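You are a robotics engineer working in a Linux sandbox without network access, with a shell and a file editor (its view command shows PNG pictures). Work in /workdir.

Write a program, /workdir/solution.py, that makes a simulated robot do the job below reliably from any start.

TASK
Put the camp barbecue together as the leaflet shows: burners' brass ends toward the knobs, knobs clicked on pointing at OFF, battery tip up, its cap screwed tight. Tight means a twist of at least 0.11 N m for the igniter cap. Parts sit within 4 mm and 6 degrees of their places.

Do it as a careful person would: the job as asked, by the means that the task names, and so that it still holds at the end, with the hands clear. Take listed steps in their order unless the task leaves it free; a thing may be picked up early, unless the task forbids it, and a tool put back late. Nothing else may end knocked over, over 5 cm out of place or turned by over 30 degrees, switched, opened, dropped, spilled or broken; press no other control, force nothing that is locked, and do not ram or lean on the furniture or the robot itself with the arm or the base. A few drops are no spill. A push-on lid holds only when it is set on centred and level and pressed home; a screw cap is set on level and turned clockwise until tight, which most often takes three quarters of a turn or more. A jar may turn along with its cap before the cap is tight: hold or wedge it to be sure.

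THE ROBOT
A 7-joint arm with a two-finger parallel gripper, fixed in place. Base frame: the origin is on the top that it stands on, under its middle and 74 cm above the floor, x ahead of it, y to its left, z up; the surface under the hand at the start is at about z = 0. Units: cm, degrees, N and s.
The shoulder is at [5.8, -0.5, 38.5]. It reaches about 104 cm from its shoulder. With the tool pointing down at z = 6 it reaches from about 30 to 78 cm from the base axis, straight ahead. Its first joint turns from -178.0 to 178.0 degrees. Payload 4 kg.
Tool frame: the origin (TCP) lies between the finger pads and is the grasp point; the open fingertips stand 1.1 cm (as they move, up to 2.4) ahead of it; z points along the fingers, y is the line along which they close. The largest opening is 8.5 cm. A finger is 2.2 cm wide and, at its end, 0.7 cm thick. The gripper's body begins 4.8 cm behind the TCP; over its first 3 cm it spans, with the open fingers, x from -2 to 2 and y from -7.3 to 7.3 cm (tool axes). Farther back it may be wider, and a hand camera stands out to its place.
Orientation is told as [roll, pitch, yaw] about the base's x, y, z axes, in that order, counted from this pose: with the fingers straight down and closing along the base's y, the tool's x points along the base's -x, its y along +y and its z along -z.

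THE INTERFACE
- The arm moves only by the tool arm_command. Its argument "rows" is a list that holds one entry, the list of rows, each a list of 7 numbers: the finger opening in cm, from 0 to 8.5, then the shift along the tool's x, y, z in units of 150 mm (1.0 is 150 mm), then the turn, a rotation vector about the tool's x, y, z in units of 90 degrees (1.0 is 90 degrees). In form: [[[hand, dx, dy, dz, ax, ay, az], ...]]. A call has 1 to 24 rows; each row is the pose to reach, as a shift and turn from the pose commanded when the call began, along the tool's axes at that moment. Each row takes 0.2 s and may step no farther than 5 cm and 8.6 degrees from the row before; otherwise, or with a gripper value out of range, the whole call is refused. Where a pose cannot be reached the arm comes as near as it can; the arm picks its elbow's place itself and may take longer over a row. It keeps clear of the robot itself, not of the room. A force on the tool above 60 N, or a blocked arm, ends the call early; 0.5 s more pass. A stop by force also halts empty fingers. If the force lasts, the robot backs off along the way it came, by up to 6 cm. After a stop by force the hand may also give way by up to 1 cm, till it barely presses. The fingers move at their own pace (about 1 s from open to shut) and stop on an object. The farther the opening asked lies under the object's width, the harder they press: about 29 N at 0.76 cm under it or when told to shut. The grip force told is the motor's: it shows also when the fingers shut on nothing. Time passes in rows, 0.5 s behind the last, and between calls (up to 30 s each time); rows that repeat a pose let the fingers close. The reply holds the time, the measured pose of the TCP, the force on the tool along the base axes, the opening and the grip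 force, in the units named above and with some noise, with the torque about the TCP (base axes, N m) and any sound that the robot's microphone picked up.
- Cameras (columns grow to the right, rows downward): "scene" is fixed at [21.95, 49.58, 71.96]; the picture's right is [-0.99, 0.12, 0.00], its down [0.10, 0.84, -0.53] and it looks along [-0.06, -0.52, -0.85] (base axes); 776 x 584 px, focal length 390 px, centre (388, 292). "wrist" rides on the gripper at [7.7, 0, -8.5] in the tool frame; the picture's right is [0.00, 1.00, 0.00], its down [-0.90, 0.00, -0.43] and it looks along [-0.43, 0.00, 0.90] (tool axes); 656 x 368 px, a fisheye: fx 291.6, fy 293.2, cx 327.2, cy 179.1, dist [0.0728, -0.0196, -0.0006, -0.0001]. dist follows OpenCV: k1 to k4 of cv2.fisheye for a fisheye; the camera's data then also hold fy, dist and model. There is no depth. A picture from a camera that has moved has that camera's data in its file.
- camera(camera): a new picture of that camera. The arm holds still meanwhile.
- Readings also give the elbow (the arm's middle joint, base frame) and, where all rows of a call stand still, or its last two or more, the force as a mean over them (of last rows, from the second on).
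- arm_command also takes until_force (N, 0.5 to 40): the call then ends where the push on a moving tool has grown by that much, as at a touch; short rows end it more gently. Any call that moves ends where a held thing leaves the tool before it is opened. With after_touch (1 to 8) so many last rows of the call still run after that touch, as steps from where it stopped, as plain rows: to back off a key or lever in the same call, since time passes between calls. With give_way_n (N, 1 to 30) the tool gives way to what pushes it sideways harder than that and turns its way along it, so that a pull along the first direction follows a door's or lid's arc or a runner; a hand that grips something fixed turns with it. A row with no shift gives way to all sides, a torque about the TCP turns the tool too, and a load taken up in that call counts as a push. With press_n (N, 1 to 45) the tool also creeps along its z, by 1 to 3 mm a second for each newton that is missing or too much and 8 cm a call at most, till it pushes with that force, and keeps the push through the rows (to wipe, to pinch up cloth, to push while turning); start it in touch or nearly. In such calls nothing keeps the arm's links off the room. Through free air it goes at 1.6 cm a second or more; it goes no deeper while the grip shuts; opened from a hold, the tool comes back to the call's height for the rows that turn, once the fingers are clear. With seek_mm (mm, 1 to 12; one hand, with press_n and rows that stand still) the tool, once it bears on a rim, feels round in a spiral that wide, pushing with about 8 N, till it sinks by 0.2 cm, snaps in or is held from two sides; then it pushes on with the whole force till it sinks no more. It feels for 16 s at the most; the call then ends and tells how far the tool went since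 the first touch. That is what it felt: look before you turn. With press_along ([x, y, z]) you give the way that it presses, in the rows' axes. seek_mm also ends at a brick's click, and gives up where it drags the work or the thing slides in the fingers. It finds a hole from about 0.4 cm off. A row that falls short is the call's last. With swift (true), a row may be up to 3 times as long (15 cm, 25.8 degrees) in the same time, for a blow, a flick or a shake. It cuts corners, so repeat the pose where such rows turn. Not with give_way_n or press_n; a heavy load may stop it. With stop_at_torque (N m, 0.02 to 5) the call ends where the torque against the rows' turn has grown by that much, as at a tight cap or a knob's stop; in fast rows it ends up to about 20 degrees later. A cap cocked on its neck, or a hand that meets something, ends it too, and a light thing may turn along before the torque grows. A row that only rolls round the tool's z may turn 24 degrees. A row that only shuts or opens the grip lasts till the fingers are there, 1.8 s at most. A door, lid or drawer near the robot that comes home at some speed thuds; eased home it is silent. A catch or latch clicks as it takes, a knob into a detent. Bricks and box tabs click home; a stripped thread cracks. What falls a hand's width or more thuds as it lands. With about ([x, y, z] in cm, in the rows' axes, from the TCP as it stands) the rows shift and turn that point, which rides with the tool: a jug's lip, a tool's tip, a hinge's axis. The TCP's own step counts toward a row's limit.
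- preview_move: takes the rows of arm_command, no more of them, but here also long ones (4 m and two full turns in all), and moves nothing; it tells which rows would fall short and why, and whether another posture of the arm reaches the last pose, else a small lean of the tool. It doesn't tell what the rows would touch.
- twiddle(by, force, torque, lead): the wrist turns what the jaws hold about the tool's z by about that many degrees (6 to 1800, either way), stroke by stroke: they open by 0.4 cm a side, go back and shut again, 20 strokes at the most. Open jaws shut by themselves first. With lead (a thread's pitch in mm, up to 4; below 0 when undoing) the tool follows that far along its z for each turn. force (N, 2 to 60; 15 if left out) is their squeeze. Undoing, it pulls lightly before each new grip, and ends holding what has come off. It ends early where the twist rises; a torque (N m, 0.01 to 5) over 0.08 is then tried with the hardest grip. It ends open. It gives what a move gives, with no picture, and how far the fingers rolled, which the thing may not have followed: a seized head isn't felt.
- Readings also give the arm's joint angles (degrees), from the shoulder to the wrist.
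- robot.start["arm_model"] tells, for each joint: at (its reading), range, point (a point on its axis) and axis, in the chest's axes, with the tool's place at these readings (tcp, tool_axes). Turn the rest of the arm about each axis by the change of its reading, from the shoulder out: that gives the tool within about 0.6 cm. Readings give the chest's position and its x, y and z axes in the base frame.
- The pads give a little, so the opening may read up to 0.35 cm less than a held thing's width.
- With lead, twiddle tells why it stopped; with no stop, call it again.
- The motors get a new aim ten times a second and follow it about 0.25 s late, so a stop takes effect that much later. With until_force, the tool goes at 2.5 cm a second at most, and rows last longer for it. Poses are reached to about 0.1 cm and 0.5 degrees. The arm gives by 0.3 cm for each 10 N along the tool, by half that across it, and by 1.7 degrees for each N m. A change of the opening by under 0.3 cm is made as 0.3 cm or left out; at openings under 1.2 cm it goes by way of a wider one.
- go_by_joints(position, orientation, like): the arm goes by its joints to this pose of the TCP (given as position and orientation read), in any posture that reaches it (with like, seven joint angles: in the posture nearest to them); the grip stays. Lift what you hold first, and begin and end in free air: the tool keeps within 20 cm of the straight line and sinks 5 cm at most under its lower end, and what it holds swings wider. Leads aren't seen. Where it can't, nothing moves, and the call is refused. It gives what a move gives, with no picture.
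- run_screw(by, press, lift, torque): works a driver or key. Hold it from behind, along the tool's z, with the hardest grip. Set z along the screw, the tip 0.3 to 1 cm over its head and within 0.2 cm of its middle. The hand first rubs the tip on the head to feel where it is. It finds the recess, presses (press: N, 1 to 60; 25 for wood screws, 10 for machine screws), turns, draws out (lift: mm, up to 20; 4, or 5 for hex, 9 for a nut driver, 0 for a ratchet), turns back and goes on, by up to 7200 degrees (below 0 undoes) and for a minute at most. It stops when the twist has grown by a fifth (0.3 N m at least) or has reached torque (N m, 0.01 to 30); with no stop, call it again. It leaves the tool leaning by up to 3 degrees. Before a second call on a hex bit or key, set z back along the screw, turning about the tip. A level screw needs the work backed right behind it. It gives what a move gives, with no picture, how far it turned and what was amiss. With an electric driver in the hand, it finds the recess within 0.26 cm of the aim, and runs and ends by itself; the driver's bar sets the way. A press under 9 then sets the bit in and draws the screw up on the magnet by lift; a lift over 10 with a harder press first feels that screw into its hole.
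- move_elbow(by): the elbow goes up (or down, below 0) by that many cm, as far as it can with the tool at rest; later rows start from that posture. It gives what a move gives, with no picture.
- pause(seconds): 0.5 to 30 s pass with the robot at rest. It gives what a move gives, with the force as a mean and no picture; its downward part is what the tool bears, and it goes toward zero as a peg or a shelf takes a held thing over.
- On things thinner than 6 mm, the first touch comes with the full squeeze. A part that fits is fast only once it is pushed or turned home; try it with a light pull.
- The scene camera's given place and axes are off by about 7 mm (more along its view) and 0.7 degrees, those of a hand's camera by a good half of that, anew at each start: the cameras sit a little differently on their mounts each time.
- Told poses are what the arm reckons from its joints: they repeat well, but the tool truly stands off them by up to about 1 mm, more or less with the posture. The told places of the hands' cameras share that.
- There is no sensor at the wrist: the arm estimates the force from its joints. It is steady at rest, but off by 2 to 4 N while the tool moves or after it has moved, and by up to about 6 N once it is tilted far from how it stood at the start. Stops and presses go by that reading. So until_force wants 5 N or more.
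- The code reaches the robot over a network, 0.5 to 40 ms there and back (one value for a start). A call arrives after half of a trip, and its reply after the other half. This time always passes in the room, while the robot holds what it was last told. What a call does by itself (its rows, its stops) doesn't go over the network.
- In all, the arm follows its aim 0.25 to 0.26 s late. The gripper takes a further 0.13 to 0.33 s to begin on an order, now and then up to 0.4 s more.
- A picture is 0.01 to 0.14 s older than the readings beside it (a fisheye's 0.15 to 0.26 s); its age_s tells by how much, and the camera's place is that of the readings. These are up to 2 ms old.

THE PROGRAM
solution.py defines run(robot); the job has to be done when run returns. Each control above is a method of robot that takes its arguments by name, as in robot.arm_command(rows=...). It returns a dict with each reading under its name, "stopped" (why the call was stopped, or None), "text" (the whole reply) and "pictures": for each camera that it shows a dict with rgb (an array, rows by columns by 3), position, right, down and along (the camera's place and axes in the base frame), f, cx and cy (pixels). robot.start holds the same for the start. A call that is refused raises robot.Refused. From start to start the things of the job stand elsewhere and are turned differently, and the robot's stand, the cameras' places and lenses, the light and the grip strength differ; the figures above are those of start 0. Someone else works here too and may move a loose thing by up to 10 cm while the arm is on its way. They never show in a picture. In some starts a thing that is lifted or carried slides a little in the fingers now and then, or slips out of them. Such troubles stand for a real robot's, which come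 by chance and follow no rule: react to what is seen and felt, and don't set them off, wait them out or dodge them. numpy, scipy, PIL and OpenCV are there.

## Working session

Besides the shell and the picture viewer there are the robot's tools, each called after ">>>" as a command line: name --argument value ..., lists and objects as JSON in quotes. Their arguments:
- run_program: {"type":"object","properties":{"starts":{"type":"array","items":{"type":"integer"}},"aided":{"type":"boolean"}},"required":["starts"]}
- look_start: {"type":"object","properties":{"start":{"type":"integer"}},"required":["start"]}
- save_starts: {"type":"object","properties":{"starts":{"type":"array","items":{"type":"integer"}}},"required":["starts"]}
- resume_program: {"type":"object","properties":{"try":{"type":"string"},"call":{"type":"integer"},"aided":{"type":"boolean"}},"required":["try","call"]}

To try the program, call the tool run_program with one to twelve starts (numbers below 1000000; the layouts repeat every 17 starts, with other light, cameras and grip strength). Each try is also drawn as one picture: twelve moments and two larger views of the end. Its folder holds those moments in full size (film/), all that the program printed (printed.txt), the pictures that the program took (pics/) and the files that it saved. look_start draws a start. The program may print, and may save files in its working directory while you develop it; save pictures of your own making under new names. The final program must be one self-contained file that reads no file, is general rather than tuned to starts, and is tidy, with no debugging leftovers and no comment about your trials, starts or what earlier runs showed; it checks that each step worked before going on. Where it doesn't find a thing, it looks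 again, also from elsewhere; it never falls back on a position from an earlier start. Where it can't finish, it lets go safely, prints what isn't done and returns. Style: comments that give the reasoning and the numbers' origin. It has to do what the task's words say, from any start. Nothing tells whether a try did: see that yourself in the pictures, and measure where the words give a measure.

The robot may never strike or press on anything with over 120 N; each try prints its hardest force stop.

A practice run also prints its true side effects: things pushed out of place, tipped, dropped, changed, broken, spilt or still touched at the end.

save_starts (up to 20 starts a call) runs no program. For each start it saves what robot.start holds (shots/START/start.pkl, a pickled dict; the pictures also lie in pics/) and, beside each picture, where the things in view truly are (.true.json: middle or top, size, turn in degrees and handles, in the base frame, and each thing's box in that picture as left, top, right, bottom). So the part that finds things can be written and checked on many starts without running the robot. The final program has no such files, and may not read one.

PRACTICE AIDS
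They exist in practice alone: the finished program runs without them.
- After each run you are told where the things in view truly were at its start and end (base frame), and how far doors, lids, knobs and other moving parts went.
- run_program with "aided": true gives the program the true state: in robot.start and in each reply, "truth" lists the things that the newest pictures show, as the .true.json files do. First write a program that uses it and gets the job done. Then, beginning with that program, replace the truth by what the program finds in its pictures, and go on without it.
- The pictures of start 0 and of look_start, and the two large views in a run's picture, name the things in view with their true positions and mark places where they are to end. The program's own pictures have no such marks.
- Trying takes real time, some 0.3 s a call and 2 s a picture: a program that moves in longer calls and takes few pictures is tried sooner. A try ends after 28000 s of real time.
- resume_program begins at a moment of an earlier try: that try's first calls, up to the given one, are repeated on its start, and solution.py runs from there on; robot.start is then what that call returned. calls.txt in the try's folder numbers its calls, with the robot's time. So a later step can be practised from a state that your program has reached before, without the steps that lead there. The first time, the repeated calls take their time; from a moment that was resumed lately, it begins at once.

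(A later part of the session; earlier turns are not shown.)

View /workdir/tmp/v.png

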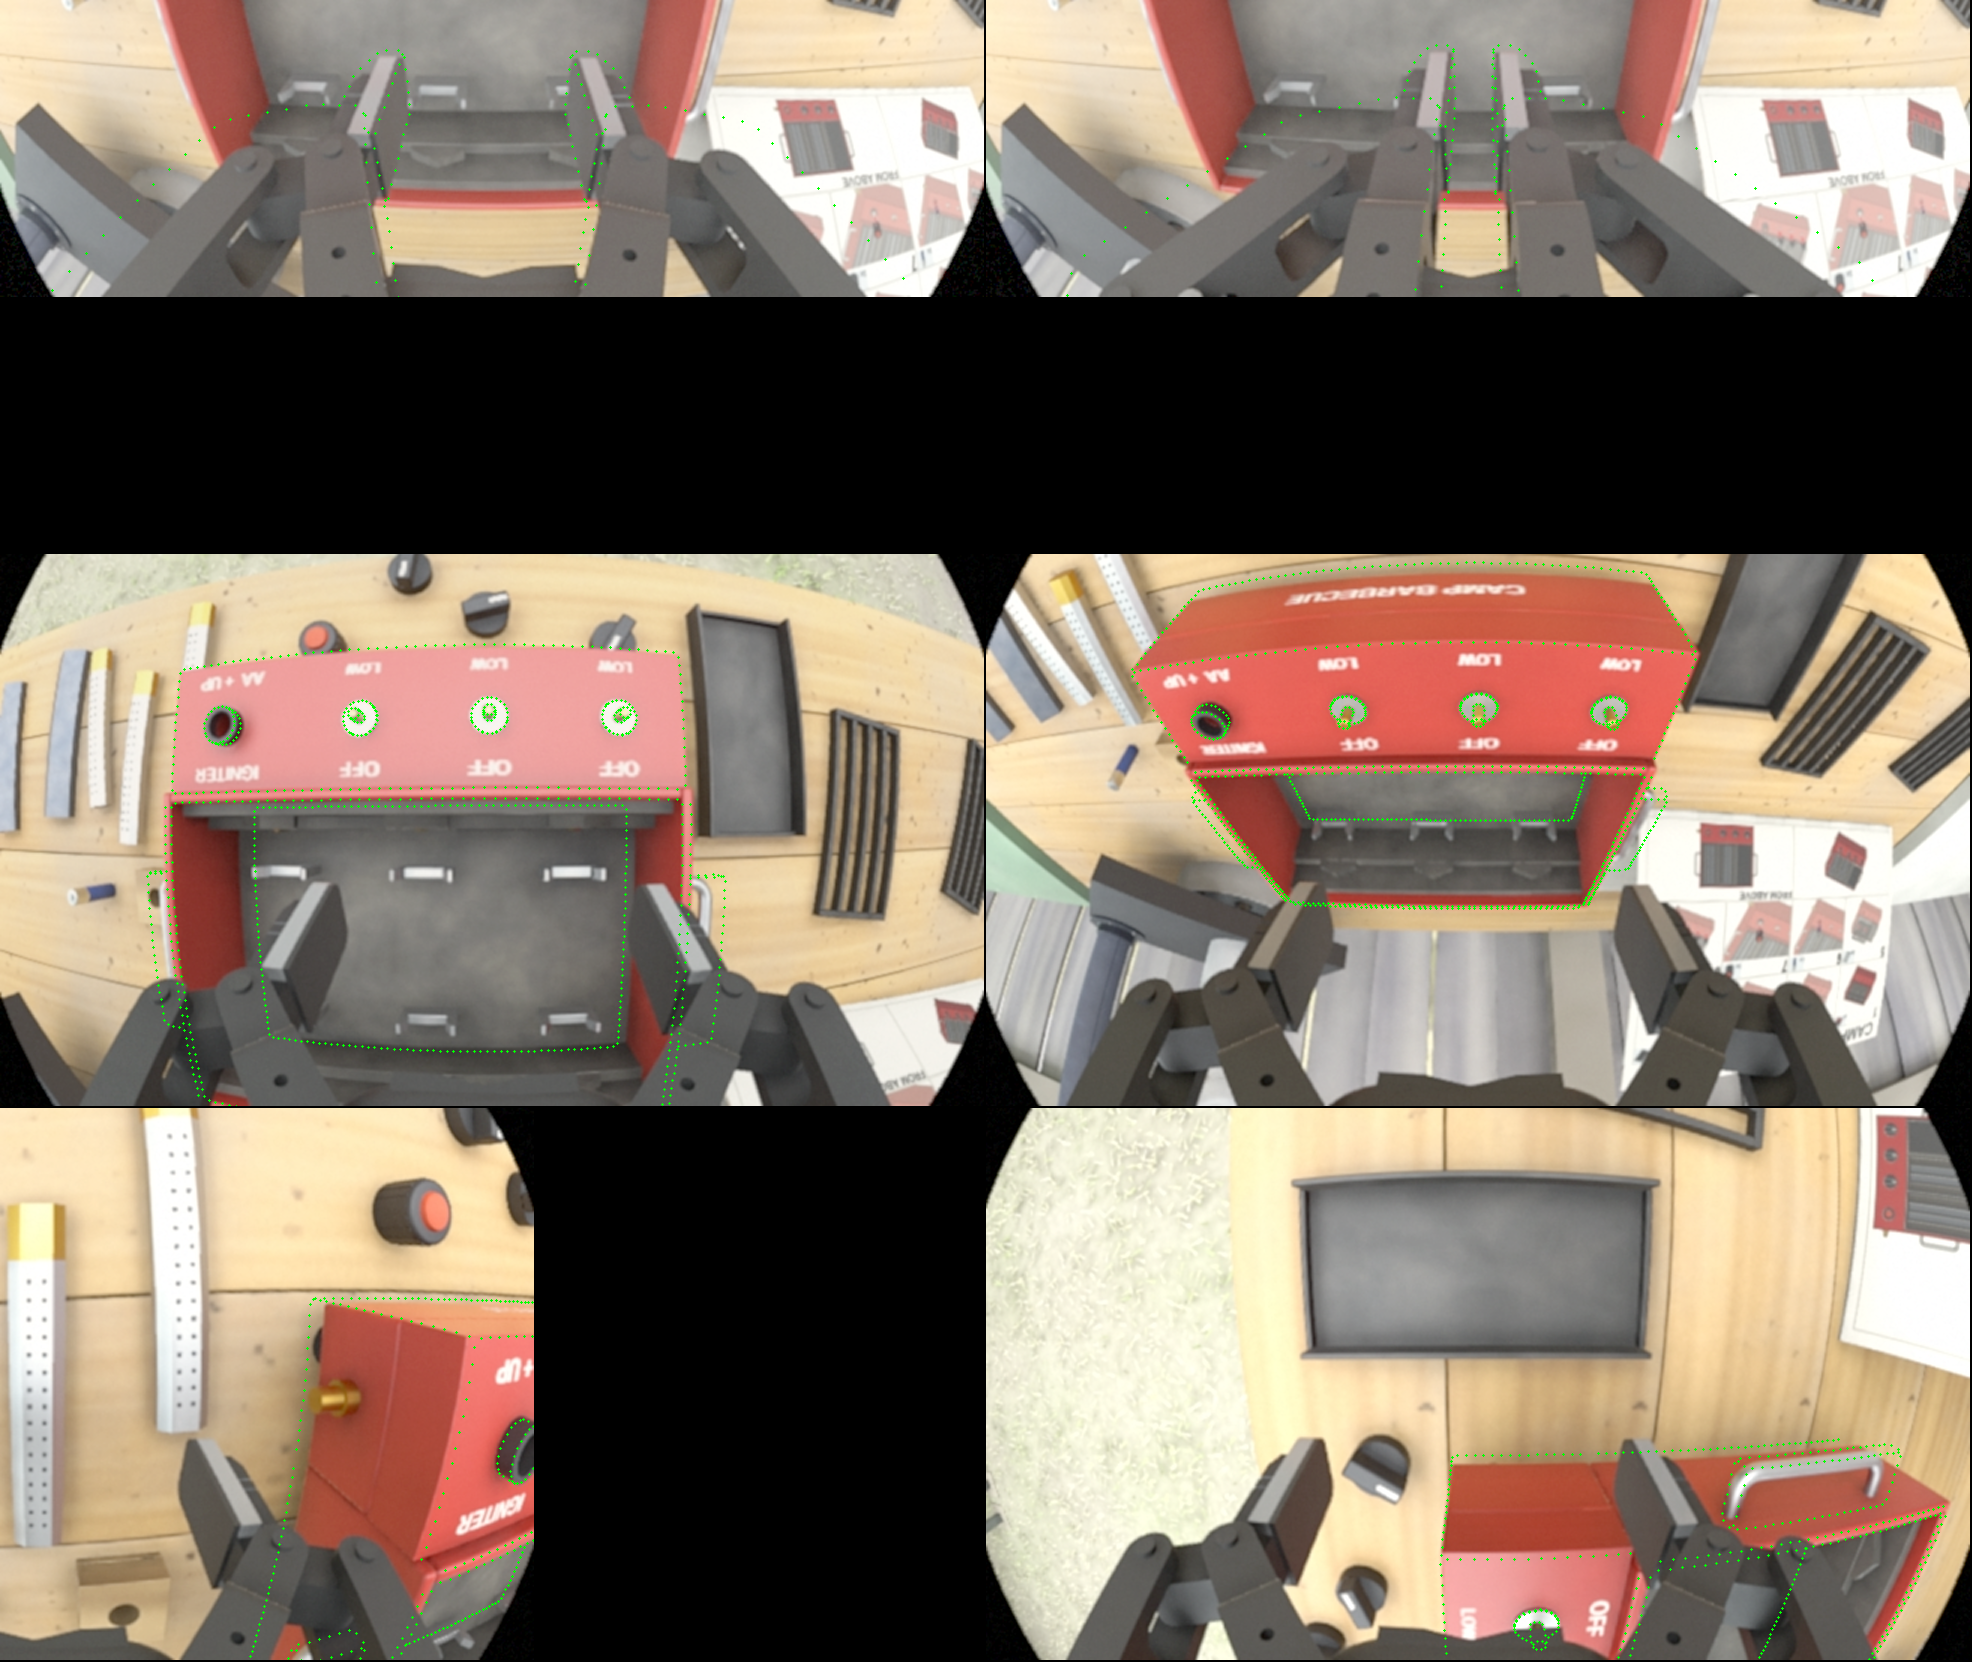

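```bash
cd /workdir; ls; ls src runs; wc -l src/*; cat src/a_geom.py
```

```text
ba.py
base.py
c1.py
c2.py
cam.py
l2.py
ov.py
pics
r1.py
r2.py
r3.py
r4.py
r5.py
r6.py
runs
shots
solution.py
src
start0
t1.py
tmp
view.py
vp.py
runs:
002_start12
003_start3
004_start1
005_start3
006_start4
007_start4
008_start4
009_start4
010_start4
011_start4
012_start4
013_start4
014_start4
015_start4
016_start4
017_start4

src:
a_geom.py
b_shapes.py
c_view.py
e1.py
e2.py
e3.py
e4.py
e5.py
e6.py
e7.py
e8.py
e9.py
m0.py
put.py
  157 src/a_geom.py
   42 src/b_shapes.py
   16 src/c_view.py
   23 src/e1.py
   28 src/e2.py
   21 src/e3.py
   22 src/e4.py
   17 src/e5.py
   18 src/e6.py
    9 src/e7.py
   15 src/e8.py
   20 src/e9.py
  101 src/m0.py
   17 src/put.py
  506 total
import itertools

import cv2
import numpy as np
from scipy.optimize import least_squares
from scipy.spatial import ConvexHull
from scipy.spatial.transform import Rotation

# ----------------------------------------------------------------------------------------------
# Poses are 4 x 4 matrices; lengths are in cm and angles in degrees.
# ----------------------------------------------------------------------------------------------

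inv = np.linalg.inv
SAME = np.eye(4)
DOWN = np.diag([-1.0, 1.0, -1.0, 1.0])  # the tool at roll, pitch and yaw 0


def shift(x=0.0, y=0.0, z=0.0):
    pose = np.eye(4)
    pose[:3, 3] = x, y, z
    return pose


def spin(x=0.0, y=0.0, z=0.0):
    """The turn by this rotation vector."""
    pose = np.eye(4)
    pose[:3, :3] = cv2.Rodrigues(np.radians(np.array([x, y, z], float)))[0]
    return pose


def nudge(six):
    return shift(*six[:3]) @ spin(*six[3:6])


def turn_of(pose):
    return Rotation.from_matrix(pose[:3, :3]).as_rotvec(degrees=True)


def apply(pose, points):
    return np.asarray(points, float) @ pose[:3, :3].T + pose[:3, 3]


def at_height(pose, z):
    return shift(z=z - pose[2, 3]) @ pose


def heading(pose):
    """The yaw, read from the y axis: the closing line of the tool, the length of a part."""
    return np.degrees(np.arctan2(-pose[0, 1], pose[1, 1]))


def tilt(pose):
    return np.degrees(np.arccos(np.clip(pose[2, 2], -1, 1)))


def apart(a, b):
    """The level distance between two poses."""
    return np.linalg.norm(a[:2, 3] - b[:2, 3])


def wrap(angle):
    return (angle + 180) % 360 - 180


def unit(vectors):
    return vectors / (np.linalg.norm(vectors, axis=-1, keepdims=True) + 1e-9)


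def sin(angle):
    return np.sin(np.radians(angle))


def cos(angle):
    return np.cos(np.radians(angle))


# ----------------------------------------------------------------------------------------------
# Shapes. One model of each thing serves to find it, to measure it and to keep clear of it.
# ----------------------------------------------------------------------------------------------

class Prism:
    """A convex outline drawn out along one axis. A round one shows no creases on its side."""

    def __init__(self, outline, axis, span, colour=None, rounded=False):
        outline = np.array(outline, float)
        outline = outline[ConvexHull(outline).vertices]
        sides = np.roll(outline, -1, axis=0) - outline
        normals = np.insert(unit(sides[:, ::-1] * [1, -1]), axis, 0, axis=1)
        low, high = (np.insert(outline, axis, end, axis=1) for end in span)
        along = np.eye(3)[axis]
        self.colour = colour
        self.corners = np.vstack([low, high])
        self.normals = np.vstack([normals, -along, along])
        self.offsets = (self.corners @ self.normals.T).max(axis=0)
        self.edges = []  # two ends, the normals of the two faces, whether it shows only in outline
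        for i, normal in enumerate(normals):
            j = (i + 1) % len(normals)
            self.edges += [(low[i], low[j], normal, -along, False),
                           (high[i], high[j], normal, along, False),
                           (low[j], high[j], normal, normals[j], rounded)]

    def distance(self, points):
        """Below zero inside; outside it is never more than the true distance."""
        return (points @ self.normals.T - self.offsets).max(axis=-1)

    def hides(self, eye, points):
        """Whether the line of sight to each point passes through the prism."""
        room = self.offsets - 0.02 - self.normals @ eye
        rate = (points - eye) @ self.normals.T
        share = room / np.where(np.abs(rate) < 1e-9, 1e-9, rate)
        enter = np.where(rate <= -1e-9, share, 0).max(axis=-1)
        leave = np.where(rate > -1e-9, share, 1).min(axis=-1)
        return enter < leave


def box(x, y, z, colour=None):
    return Prism(list(itertools.product(x, y)), 2, sorted(z), colour)


def rod(radius, z, colour=None, at=(0, 0), sides=24):
    angles = np.arange(sides) * 360 / sides
    return Prism(np.c_[cos(angles), sin(angles)] * radius + at, 2, z, colour, rounded=True)


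def bar(half_profile, y, colour=None):
    """A prism along y; its profile, in x and z, is the same on both sides."""
    return Prism([(side * x, z) for x, z in half_profile for side in (1, -1)], 1, y, colour)


class Shape:
    """Prisms that make up a thing, with points about `spacing` apart along their edges."""

    def __init__(self, *prisms, spacing=0.5):
        self.prisms = prisms
        self.corners = np.vstack([prism.corners for prism in prisms])
        samples = []
        for prism in prisms:
            for a, b, left, right, outline_only in prism.edges:
                count = int(np.ceil(np.linalg.norm(b - a) / spacing))
                points = a + np.outer((np.arange(count) + 0.5) / count, b - a)
                # Where prisms of one colour join, there is no edge to be seen.
                for other in prisms:
                    if other is not prism and other.colour == prism.colour:
                        points = points[other.distance(points) > 0.01]
                samples.append(np.c_[points, np.tile([*unit(b - a), *left, *right, outline_only],
                                                     (len(points), 1))])
        samples = np.vstack(samples)
        self.points, self.tangents, self.left, self.right = np.split(samples[:, :12], 4, axis=1)
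        self.outline_only = samples[:, 12] > 0

    def distance(self, points):
        return np.min([prism.distance(points) for prism in self.prisms], axis=0)

    def hides(self, eye, points):
        return np.any([prism.hides(eye, points) for prism in self.prisms], axis=0)
```

```bash
cd /workdir; cat src/b_shapes.py src/c_view.py ov.py
```

```text
TUBE_PROFILE = [(0.65, 0), (1.1, 0.45), (1.1, 1.15), (0.65, 1.6)]
TUBE = Shape(bar(TUBE_PROFILE, (-5.3, 7.3), "white"), bar(TUBE_PROFILE, (-7.3, -5.3), "brass"))
GUARD = Shape(*(Prism([(s * x, z) for x, z in sheet], 1, (-8.1, 8.1), "steel") for s in (1, -1)
                for sheet in ([(2.2, 0), (2.2, 0.9), (2.05, 0.9), (2.05, 0)],
                              [(2.2, 0.9), (0, 2.1), (0, 1.93), (2.2, 0.73)])))
GRIDDLE = Shape(box((-4.4, 4.4), (-8.8, 8.8), (0, 0.4), "dark"),
                *(box((s * 4.05, s * 4.4), (-8.8, 8.8), (0, 2.2), "dark") for s in (1, -1)),
                *(box((-4.4, 4.4), (s * 8.45, s * 8.8), (0, 1.2), "dark") for s in (1, -1)))
GRATE = Shape(*(box((x - 0.27, x + 0.27), (-8.8, 8.8), (0, 1.1), "dark")
                for x in np.linspace(-4.1, 4.1, 5)),
              *(box((-4.4, 4.4), (s * 8.2, s * 8.8), (0, 1.1), "dark") for s in (1, -1)))
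BATTERY = Shape(rod(0.7, (0, 3.2), "blue"), rod(0.7, (3.2, 4.85)), rod(0.27, (4.85, 5), "steel"))
CAP = Shape(rod(1.5, (0, 2.6), "dark"), rod(0.85, (2.6, 3), "red"))
KNOB = Shape(rod(1.7, (0, 1.2), "dark"), box((-0.6, 0.6), (-1.6, 1.6), (1.2, 2.68), "dark"),
             box((-0.18, 0.18), (0.25, 1.55), (2.68, 2.7), "white"))
BLOCK = Shape(box((-2.2, 2.2), (-2.2, 2.2), (0, 2.2)))
STEMS = [(x, -13.1) for x in (-10.5, -4.0, 2.5)]
WELL = (10.4, -13.1)
BARBECUE = Shape(
    box((-14, 14), (-16.8, -9.5), (1, 9.8), "red"),
    *(box((-14, 14), (s * 9.0, s * 9.5), (1, 10.4), "red") for s in (1, -1)),
    *(box((s * 13.55, s * 14), (-9.5, 9.5), (1, 10.4), "red") for s in (1, -1)),
    *(rod(0.9, (9.8, 9.86), "white", at) for at in STEMS),
    *(rod(0.28, (9.86, 10.9), "brass", at, 8) for at in STEMS),
    rod(1.0, (9.8, 10.4), "dark", WELL),
    *(box((s * 14, s * 16.85), (-4.9, 4.9), (8, 9)) for s in (1, -1)))

def fingertip(width):
    return 1.1 - 4.4 + np.sqrt(5.75 ** 2 - (width / 2 - 0.57) ** 2)

def hand(width):
    inner, tip = width / 2, fingertip(width)
    swing = np.degrees(np.arccos((inner - 0.57) / 5.75)) - 56.7
    y, z = 3.06 + 3.17 * cos(swing), -8.35 + 3.17 * sin(swing)
    finger = [(inner, tip), (inner + 0.7, tip), (inner + 1.15, tip - 1.2),
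              (inner + 1.15, tip - 4), (inner, tip - 4)]
    links = [(inner + 0.1, tip - 3.9), (inner + 1.2, tip - 3.9), (inner + 3.2, tip - 4.7),
             (y + 0.7, z), (y + 0.3, z - 0.8), (0.7, -8.5)]
    return [Prism([(s * a, b) for a, b in outline], 0, (-half, half))
            for s in (1, -1) for outline, half in ((finger, 1.1), (links, 2.0))] + [
        box((-2.0, 2.0), (-3.8, 3.8), (-8, -6.3)), rod(3.8, (-14, -7.5), sides=12)]

MOUNT = shift(7.7, 0, -8.5) @ spin(y=-25.5) @ spin(z=90)
class View:
    def __init__(self, picture, pose):
        self.picture, self.pose = picture, pose
        self.rgb = picture["rgb"].astype(np.float32)
    def project(self, points, pose=None):
        picture = self.picture
        x, y, z = np.moveaxis(apply(inv(self.pose if pose is None else pose), points), -1, 0)
        if picture.get("model") == "fisheye":
            radius = np.hypot(x, y) + 1e-9
            angle = np.arctan2(radius, z)
            scale = angle * np.polyval([*picture["dist"][::-1], 1], angle ** 2) / radius
        else:
            scale = 1 / np.maximum(z, 1e-3)
        return np.stack([x * scale * picture["f"] + picture["cx"],
                         y * scale * picture.get("fy", picture["f"]) + picture["cy"]], axis=-1)
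import sys,pickle,glob
exec(open('/workdir/src/a_geom.py').read()+open('/workdir/src/b_shapes.py').read()+open('/workdir/src/c_view.py').read())
from cam import save,gam
np.set_printoptions(precision=3,suppress=True,linewidth=170)
HE=np.load('/workdir/tmp/he4b.npy')[:6]
def lv(f):
    d=pickle.load(open(f,'rb')); T=d.get('T')
    if T is None: T=np.eye(4); T[:3,:3]=d['R']; T[:3,3]=d['p']
    v=View(d['pic'],T@MOUNT@nudge(HE)); v.T=T; v.w=d.get('w',8.5); v.truth=d.get('truth'); return v
def draw(v,items,box=None,k=3,g=.7):
    pts=[]
    for sh,P in items:
        eye=inv(P)@v.pose[:,3]; d=eye[:3]-sh.points; l=(d*sh.left).sum(1)>0; r=(d*sh.right).sum(1)>0
        ok=np.where(sh.outline_only,l^r,l|r)&~sh.hides(eye[:3],sh.points)
        pts.append(v.project(apply(P,sh.points[ok])))
    pts=np.vstack(pts)
    if box is None:
        lo=np.clip(pts.min(0)-12,0,None).astype(int); hi=np.minimum(pts.max(0)+12,[656,368]).astype(int)
    else: lo,hi=np.array(box[:2]),np.array(box[2:])
    im=cv2.resize(gam(v.picture['rgb'][lo[1]:hi[1],lo[0]:hi[0]],g),None,fx=k,fy=k,interpolation=cv2.INTER_CUBIC)
    for p in pts:
        q=(p-lo+.5)*k-.5; cv2.circle(im,(int(round(q[0])),int(round(q[1]))),1,(0,255,0),-1)
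    return im
def tp(x,y,a): return shift(x,y)@spin(z=a)
B=tp(47.1,1.8,135)@shift(0.04,3.58)
if __name__=='__main__':
    R='runs/007_start4/'
    ims=[draw(lv('runs/008_start4/w5.pkl'),[(Shape(*hand(5)),lv('runs/008_start4/w5.pkl').T)],(0,170,656,368),1.5,.5),
    draw(lv('runs/008_start4/w1.2.pkl'),[(Shape(*hand(1.2)),lv('runs/008_start4/w1.2.pkl').T)],(0,170,656,368),1.5,.5),
    draw(lv(R+'b00.pkl'),[(BARBECUE,B)],(0,0,656,368),1.5),draw(lv(R+'b02.pkl'),[(BARBECUE,B)],(0,0,656,368),1.5),
    draw(lv(R+'tube17.pkl'),[(BARBECUE,B)],(300,0,656,368),1.5),draw(lv(R+'plate23.pkl'),[(BARBECUE,B)],(0,0,656,368),1.5)]
    save(ims,2)
```

```bash
cd /workdir; cat src/m0.py src/put.py
```

```text
import numpy as np, cv2, pickle
from scipy.optimize import least_squares
from scipy.spatial.transform import Rotation

np.set_printoptions(precision=2,suppress=True,linewidth=170)
DOWN = np.diag([-1.0, 1.0, -1.0, 1.0])

def shift(x=0.0, y=0.0, z=0.0):
    T = np.eye(4); T[:3, 3] = x, y, z; return T
def spin(x=0.0, y=0.0, z=0.0):
    T = np.eye(4); T[:3, :3] = cv2.Rodrigues(np.radians([float(x), float(y), float(z)]))[0]; return T
inv = np.linalg.inv
def rotvec(T): return Rotation.from_matrix(T[:3, :3]).as_rotvec(degrees=True)
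def heading(T): return np.degrees(np.arctan2(-T[0, 1], T[1, 1]))
def wrap(a): return (a + 180) % 360 - 180
def raised(T, z):
    T = T.copy(); T[2, 3] = z; return T

class Chain:
    def __init__(s,start):
        m=start['arm_model']; s.at=np.array(m['at']); s.rng=np.array(m['range'])
        c=np.array(start['chest position'])
        s.pt=np.array(m['point'])+c; s.ax=np.array(m['axis']); s.ax/=np.linalg.norm(s.ax,axis=1)[:,None]
        s.tcp=np.array(m['tcp'])+c; s.R=Rotation.from_matrix(np.array(m['tool_axes']).T).as_matrix()
    def fk(s,q):
        R=np.eye(3);t=np.zeros(3);P=[];A=[]
        for i in range(7):
            P.append(R@s.pt[i]+t);A.append(R@s.ax[i])
            Ri=cv2.Rodrigues(s.ax[i]*np.radians(q[i]-s.at[i]))[0]
            t=t+R@(s.pt[i]-Ri@s.pt[i]);R=R@Ri
        return R@s.tcp+t,R@s.R,np.array(P),np.array(A)
    def solve(s,T):
        p,R=T[:3,3],T[:3,:3]
        az=np.degrees(np.arctan2(p[1],p[0]-6))
        q=np.array([az,35,0,85,0,60,(heading(T)-az)%360-180]);free=[0,1,3,4,5,6]
        for k in range(60):
            pp,RR,P,A=s.fk(q)
            e=np.r_[p-pp,20*Rotation.from_matrix(R@RR.T).as_rotvec()]
            if np.linalg.norm(e)<.01:break
            J=np.vstack([np.cross(A,pp-P).T,20*A.T])[:,free]
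            dq=np.degrees(J.T@np.linalg.solve(J@J.T+1.0*np.eye(6),e))
            q[free]+=dq*min(1,20/np.abs(dq).max())
            q[6]=wrap(q[6])
            q[:6]=np.clip(q[:6],s.rng[:6,0],s.rng[:6,1])
        return q if np.linalg.norm(e)<.1 and abs(q[6])<170 else None

class Arm:
    def __init__(s,robot):
        s.robot=robot; s.note(robot.pause(seconds=.5)); s.hand=min(8.5,s.width) if s.o['grip_force']<5 else 0.; s.aim=s.pose; s.chain=Chain(pickle.load(open('/workdir/shots/%d/start.pkl'%START,'rb')) if 'arm_model' not in robot.start else robot.start)
    def note(s,o):
        s.o=o
        T=np.eye(4); T[:3,:3]=Rotation.from_euler('xyz',o['orientation'],degrees=True).as_matrix()
        s.pose=shift(*o['position'])@T@DOWN; s.q=np.array(o['joint angles']); s.width=o['width']; s.force=np.array(o['wrist_force'])
        return o
    def say(s,tag):
        o=s.o
        print(f"{tag} t{o['t']:.0f} p{s.pose[:3,3]} e{s.pose[:3,3]-s.aim[:3,3]} er{rotvec(s.pose@inv(s.aim))} F{s.force} M{np.array(o['torque'])} w{s.width} g{o['grip_force']} q{np.round(s.q).astype(int)}",(o['stopped'] or '')[:70], [ (k,v) for k,v in o.items() if not k.startswith('stopped') and k not in ('mean force','text','t','position','orientation','wrist_force','torque','width','grip_force','joint angles','elbow',"joints allow a turn about the tool's z of",'chest position','chest axes','truth','pictures')] or '')
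    def move(s,T,step=4.0,turn=8.0,hold=0,**kw):
        while True:
            D=inv(s.aim)@T; d,rv=D[:3,3],rotvec(D)
            n=int(max(1,np.ceil(np.linalg.norm(d)/step),np.ceil(np.linalg.norm(rv)/turn)))
            parts=np.minimum(np.arange(1,n+hold+1)/n,1)[:24]
            rows=[[s.hand,*(d*k/15).tolist(),*(rv*k/90).tolist()] for k in parts]
            o=s.note(s.robot.arm_command(rows=[rows],**kw))
            s.aim=s.aim@shift(*d*parts[-1])@spin(*rv*parts[-1])
            if o['stopped'] or 'press_n' in kw or 'give_way_n' in kw:
                s.say('  stop'); s.aim=s.pose; return o['stopped']
            if parts[-1]==1: return None
    def rest(s,t=.5): s.note(s.robot.pause(seconds=t))
    def settle(s,T):
        s.move(T); s.rest()
        for _ in range(2):
            E=inv(s.pose)@T
            if np.linalg.norm(E[:3,3])<.07 and np.linalg.norm(rotvec(E))<.35: break
            s.aim=s.pose; s.move(T); s.rest()
    def grip(s,w):
        s.hand=float(w); s.note(s.robot.arm_command(rows=[[[s.hand,0,0,0,0,0,0]]]))
    def swing(s,T):
        q=s.chain.solve(T)
        o=Rotation.from_matrix((T@DOWN)[:3,:3]).as_euler('xyz',degrees=True)
        s.note(s.robot.go_by_joints(position=T[:3,3].tolist(),orientation=o.tolist(),like=q.tolist()))
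        s.aim=T
    def travel(s,T,z=22):
        if s.aim[2,3]<z-1: s.move(raised(s.aim,z))
        s.swing(raised(T,max(z,T[2,3])))
        s.settle(T)
    def snap(s,name,cam='wrist'):
        o=s.robot.camera(camera=cam)
        pickle.dump(dict(pic=o['pictures'][cam],T=s.pose,w=s.width,truth=o.get('truth')),open(name+'.pkl','wb'))
        return o.get('truth')
def truth0():
    import json,glob
    L={}
    for f in sorted(glob.glob('/workdir/shots/%d/pics/*.true.json'%START)):
        for t in json.load(open(f))['things']: L[(t['name'],tuple(t['centre']))]=t
    return list(L.values())
def tell(tr,name,B):
    for u in things(tr,name):
      if u['centre'][2]>3: print('   ',name,(inv(B)@np.r_[u['centre'],1])[:3],u['yaw'],u['tilt'],u['foot_top_z'])
def tpose(t): return shift(*t['centre'][:2])@spin(z=t['yaw'])
def things(tr,name): return [t for t in tr if t['name']==name]
START=4
def put(a,B,P,S,Gs,opening,release,name,tag,hover=17):
    for G in Gs:
        if all(a.chain.solve(T) is not None for T in (P@G,S@G,raised(P@G,22))): break
    else: print('no grasp'); return
    goal=S@G
    a.grip(opening)
    a.travel(shift(z=6)@P@G); a.snap(f'{tag}a')
    a.settle(shift(z=2.5)@P@G); a.move(P@G,step=.5,until_force=8); a.say('down')
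    a.grip(0); a.say('shut'); a.snap(f'{tag}b')
    a.move(shift(z=6)@P@G,step=2); a.rest(); a.say('lift'); tell(a.snap(f'{tag}c'),name,B)
    a.travel(raised(goal,hover)); a.say('hover'); a.snap(f'{tag}d')
    a.settle(shift(z=2)@goal); tell(a.snap(f'{tag}e'),name,B)
    a.move(shift(z=-.8)@goal,step=.2,until_force=6); a.rest(); a.say('rest')
    print('goal',goal[:3,3])
    a.grip(release); a.snap(f'{tag}f')
    a.move(raised(a.aim,20),step=2); tell(a.snap(f'{tag}g'),name,B)
```

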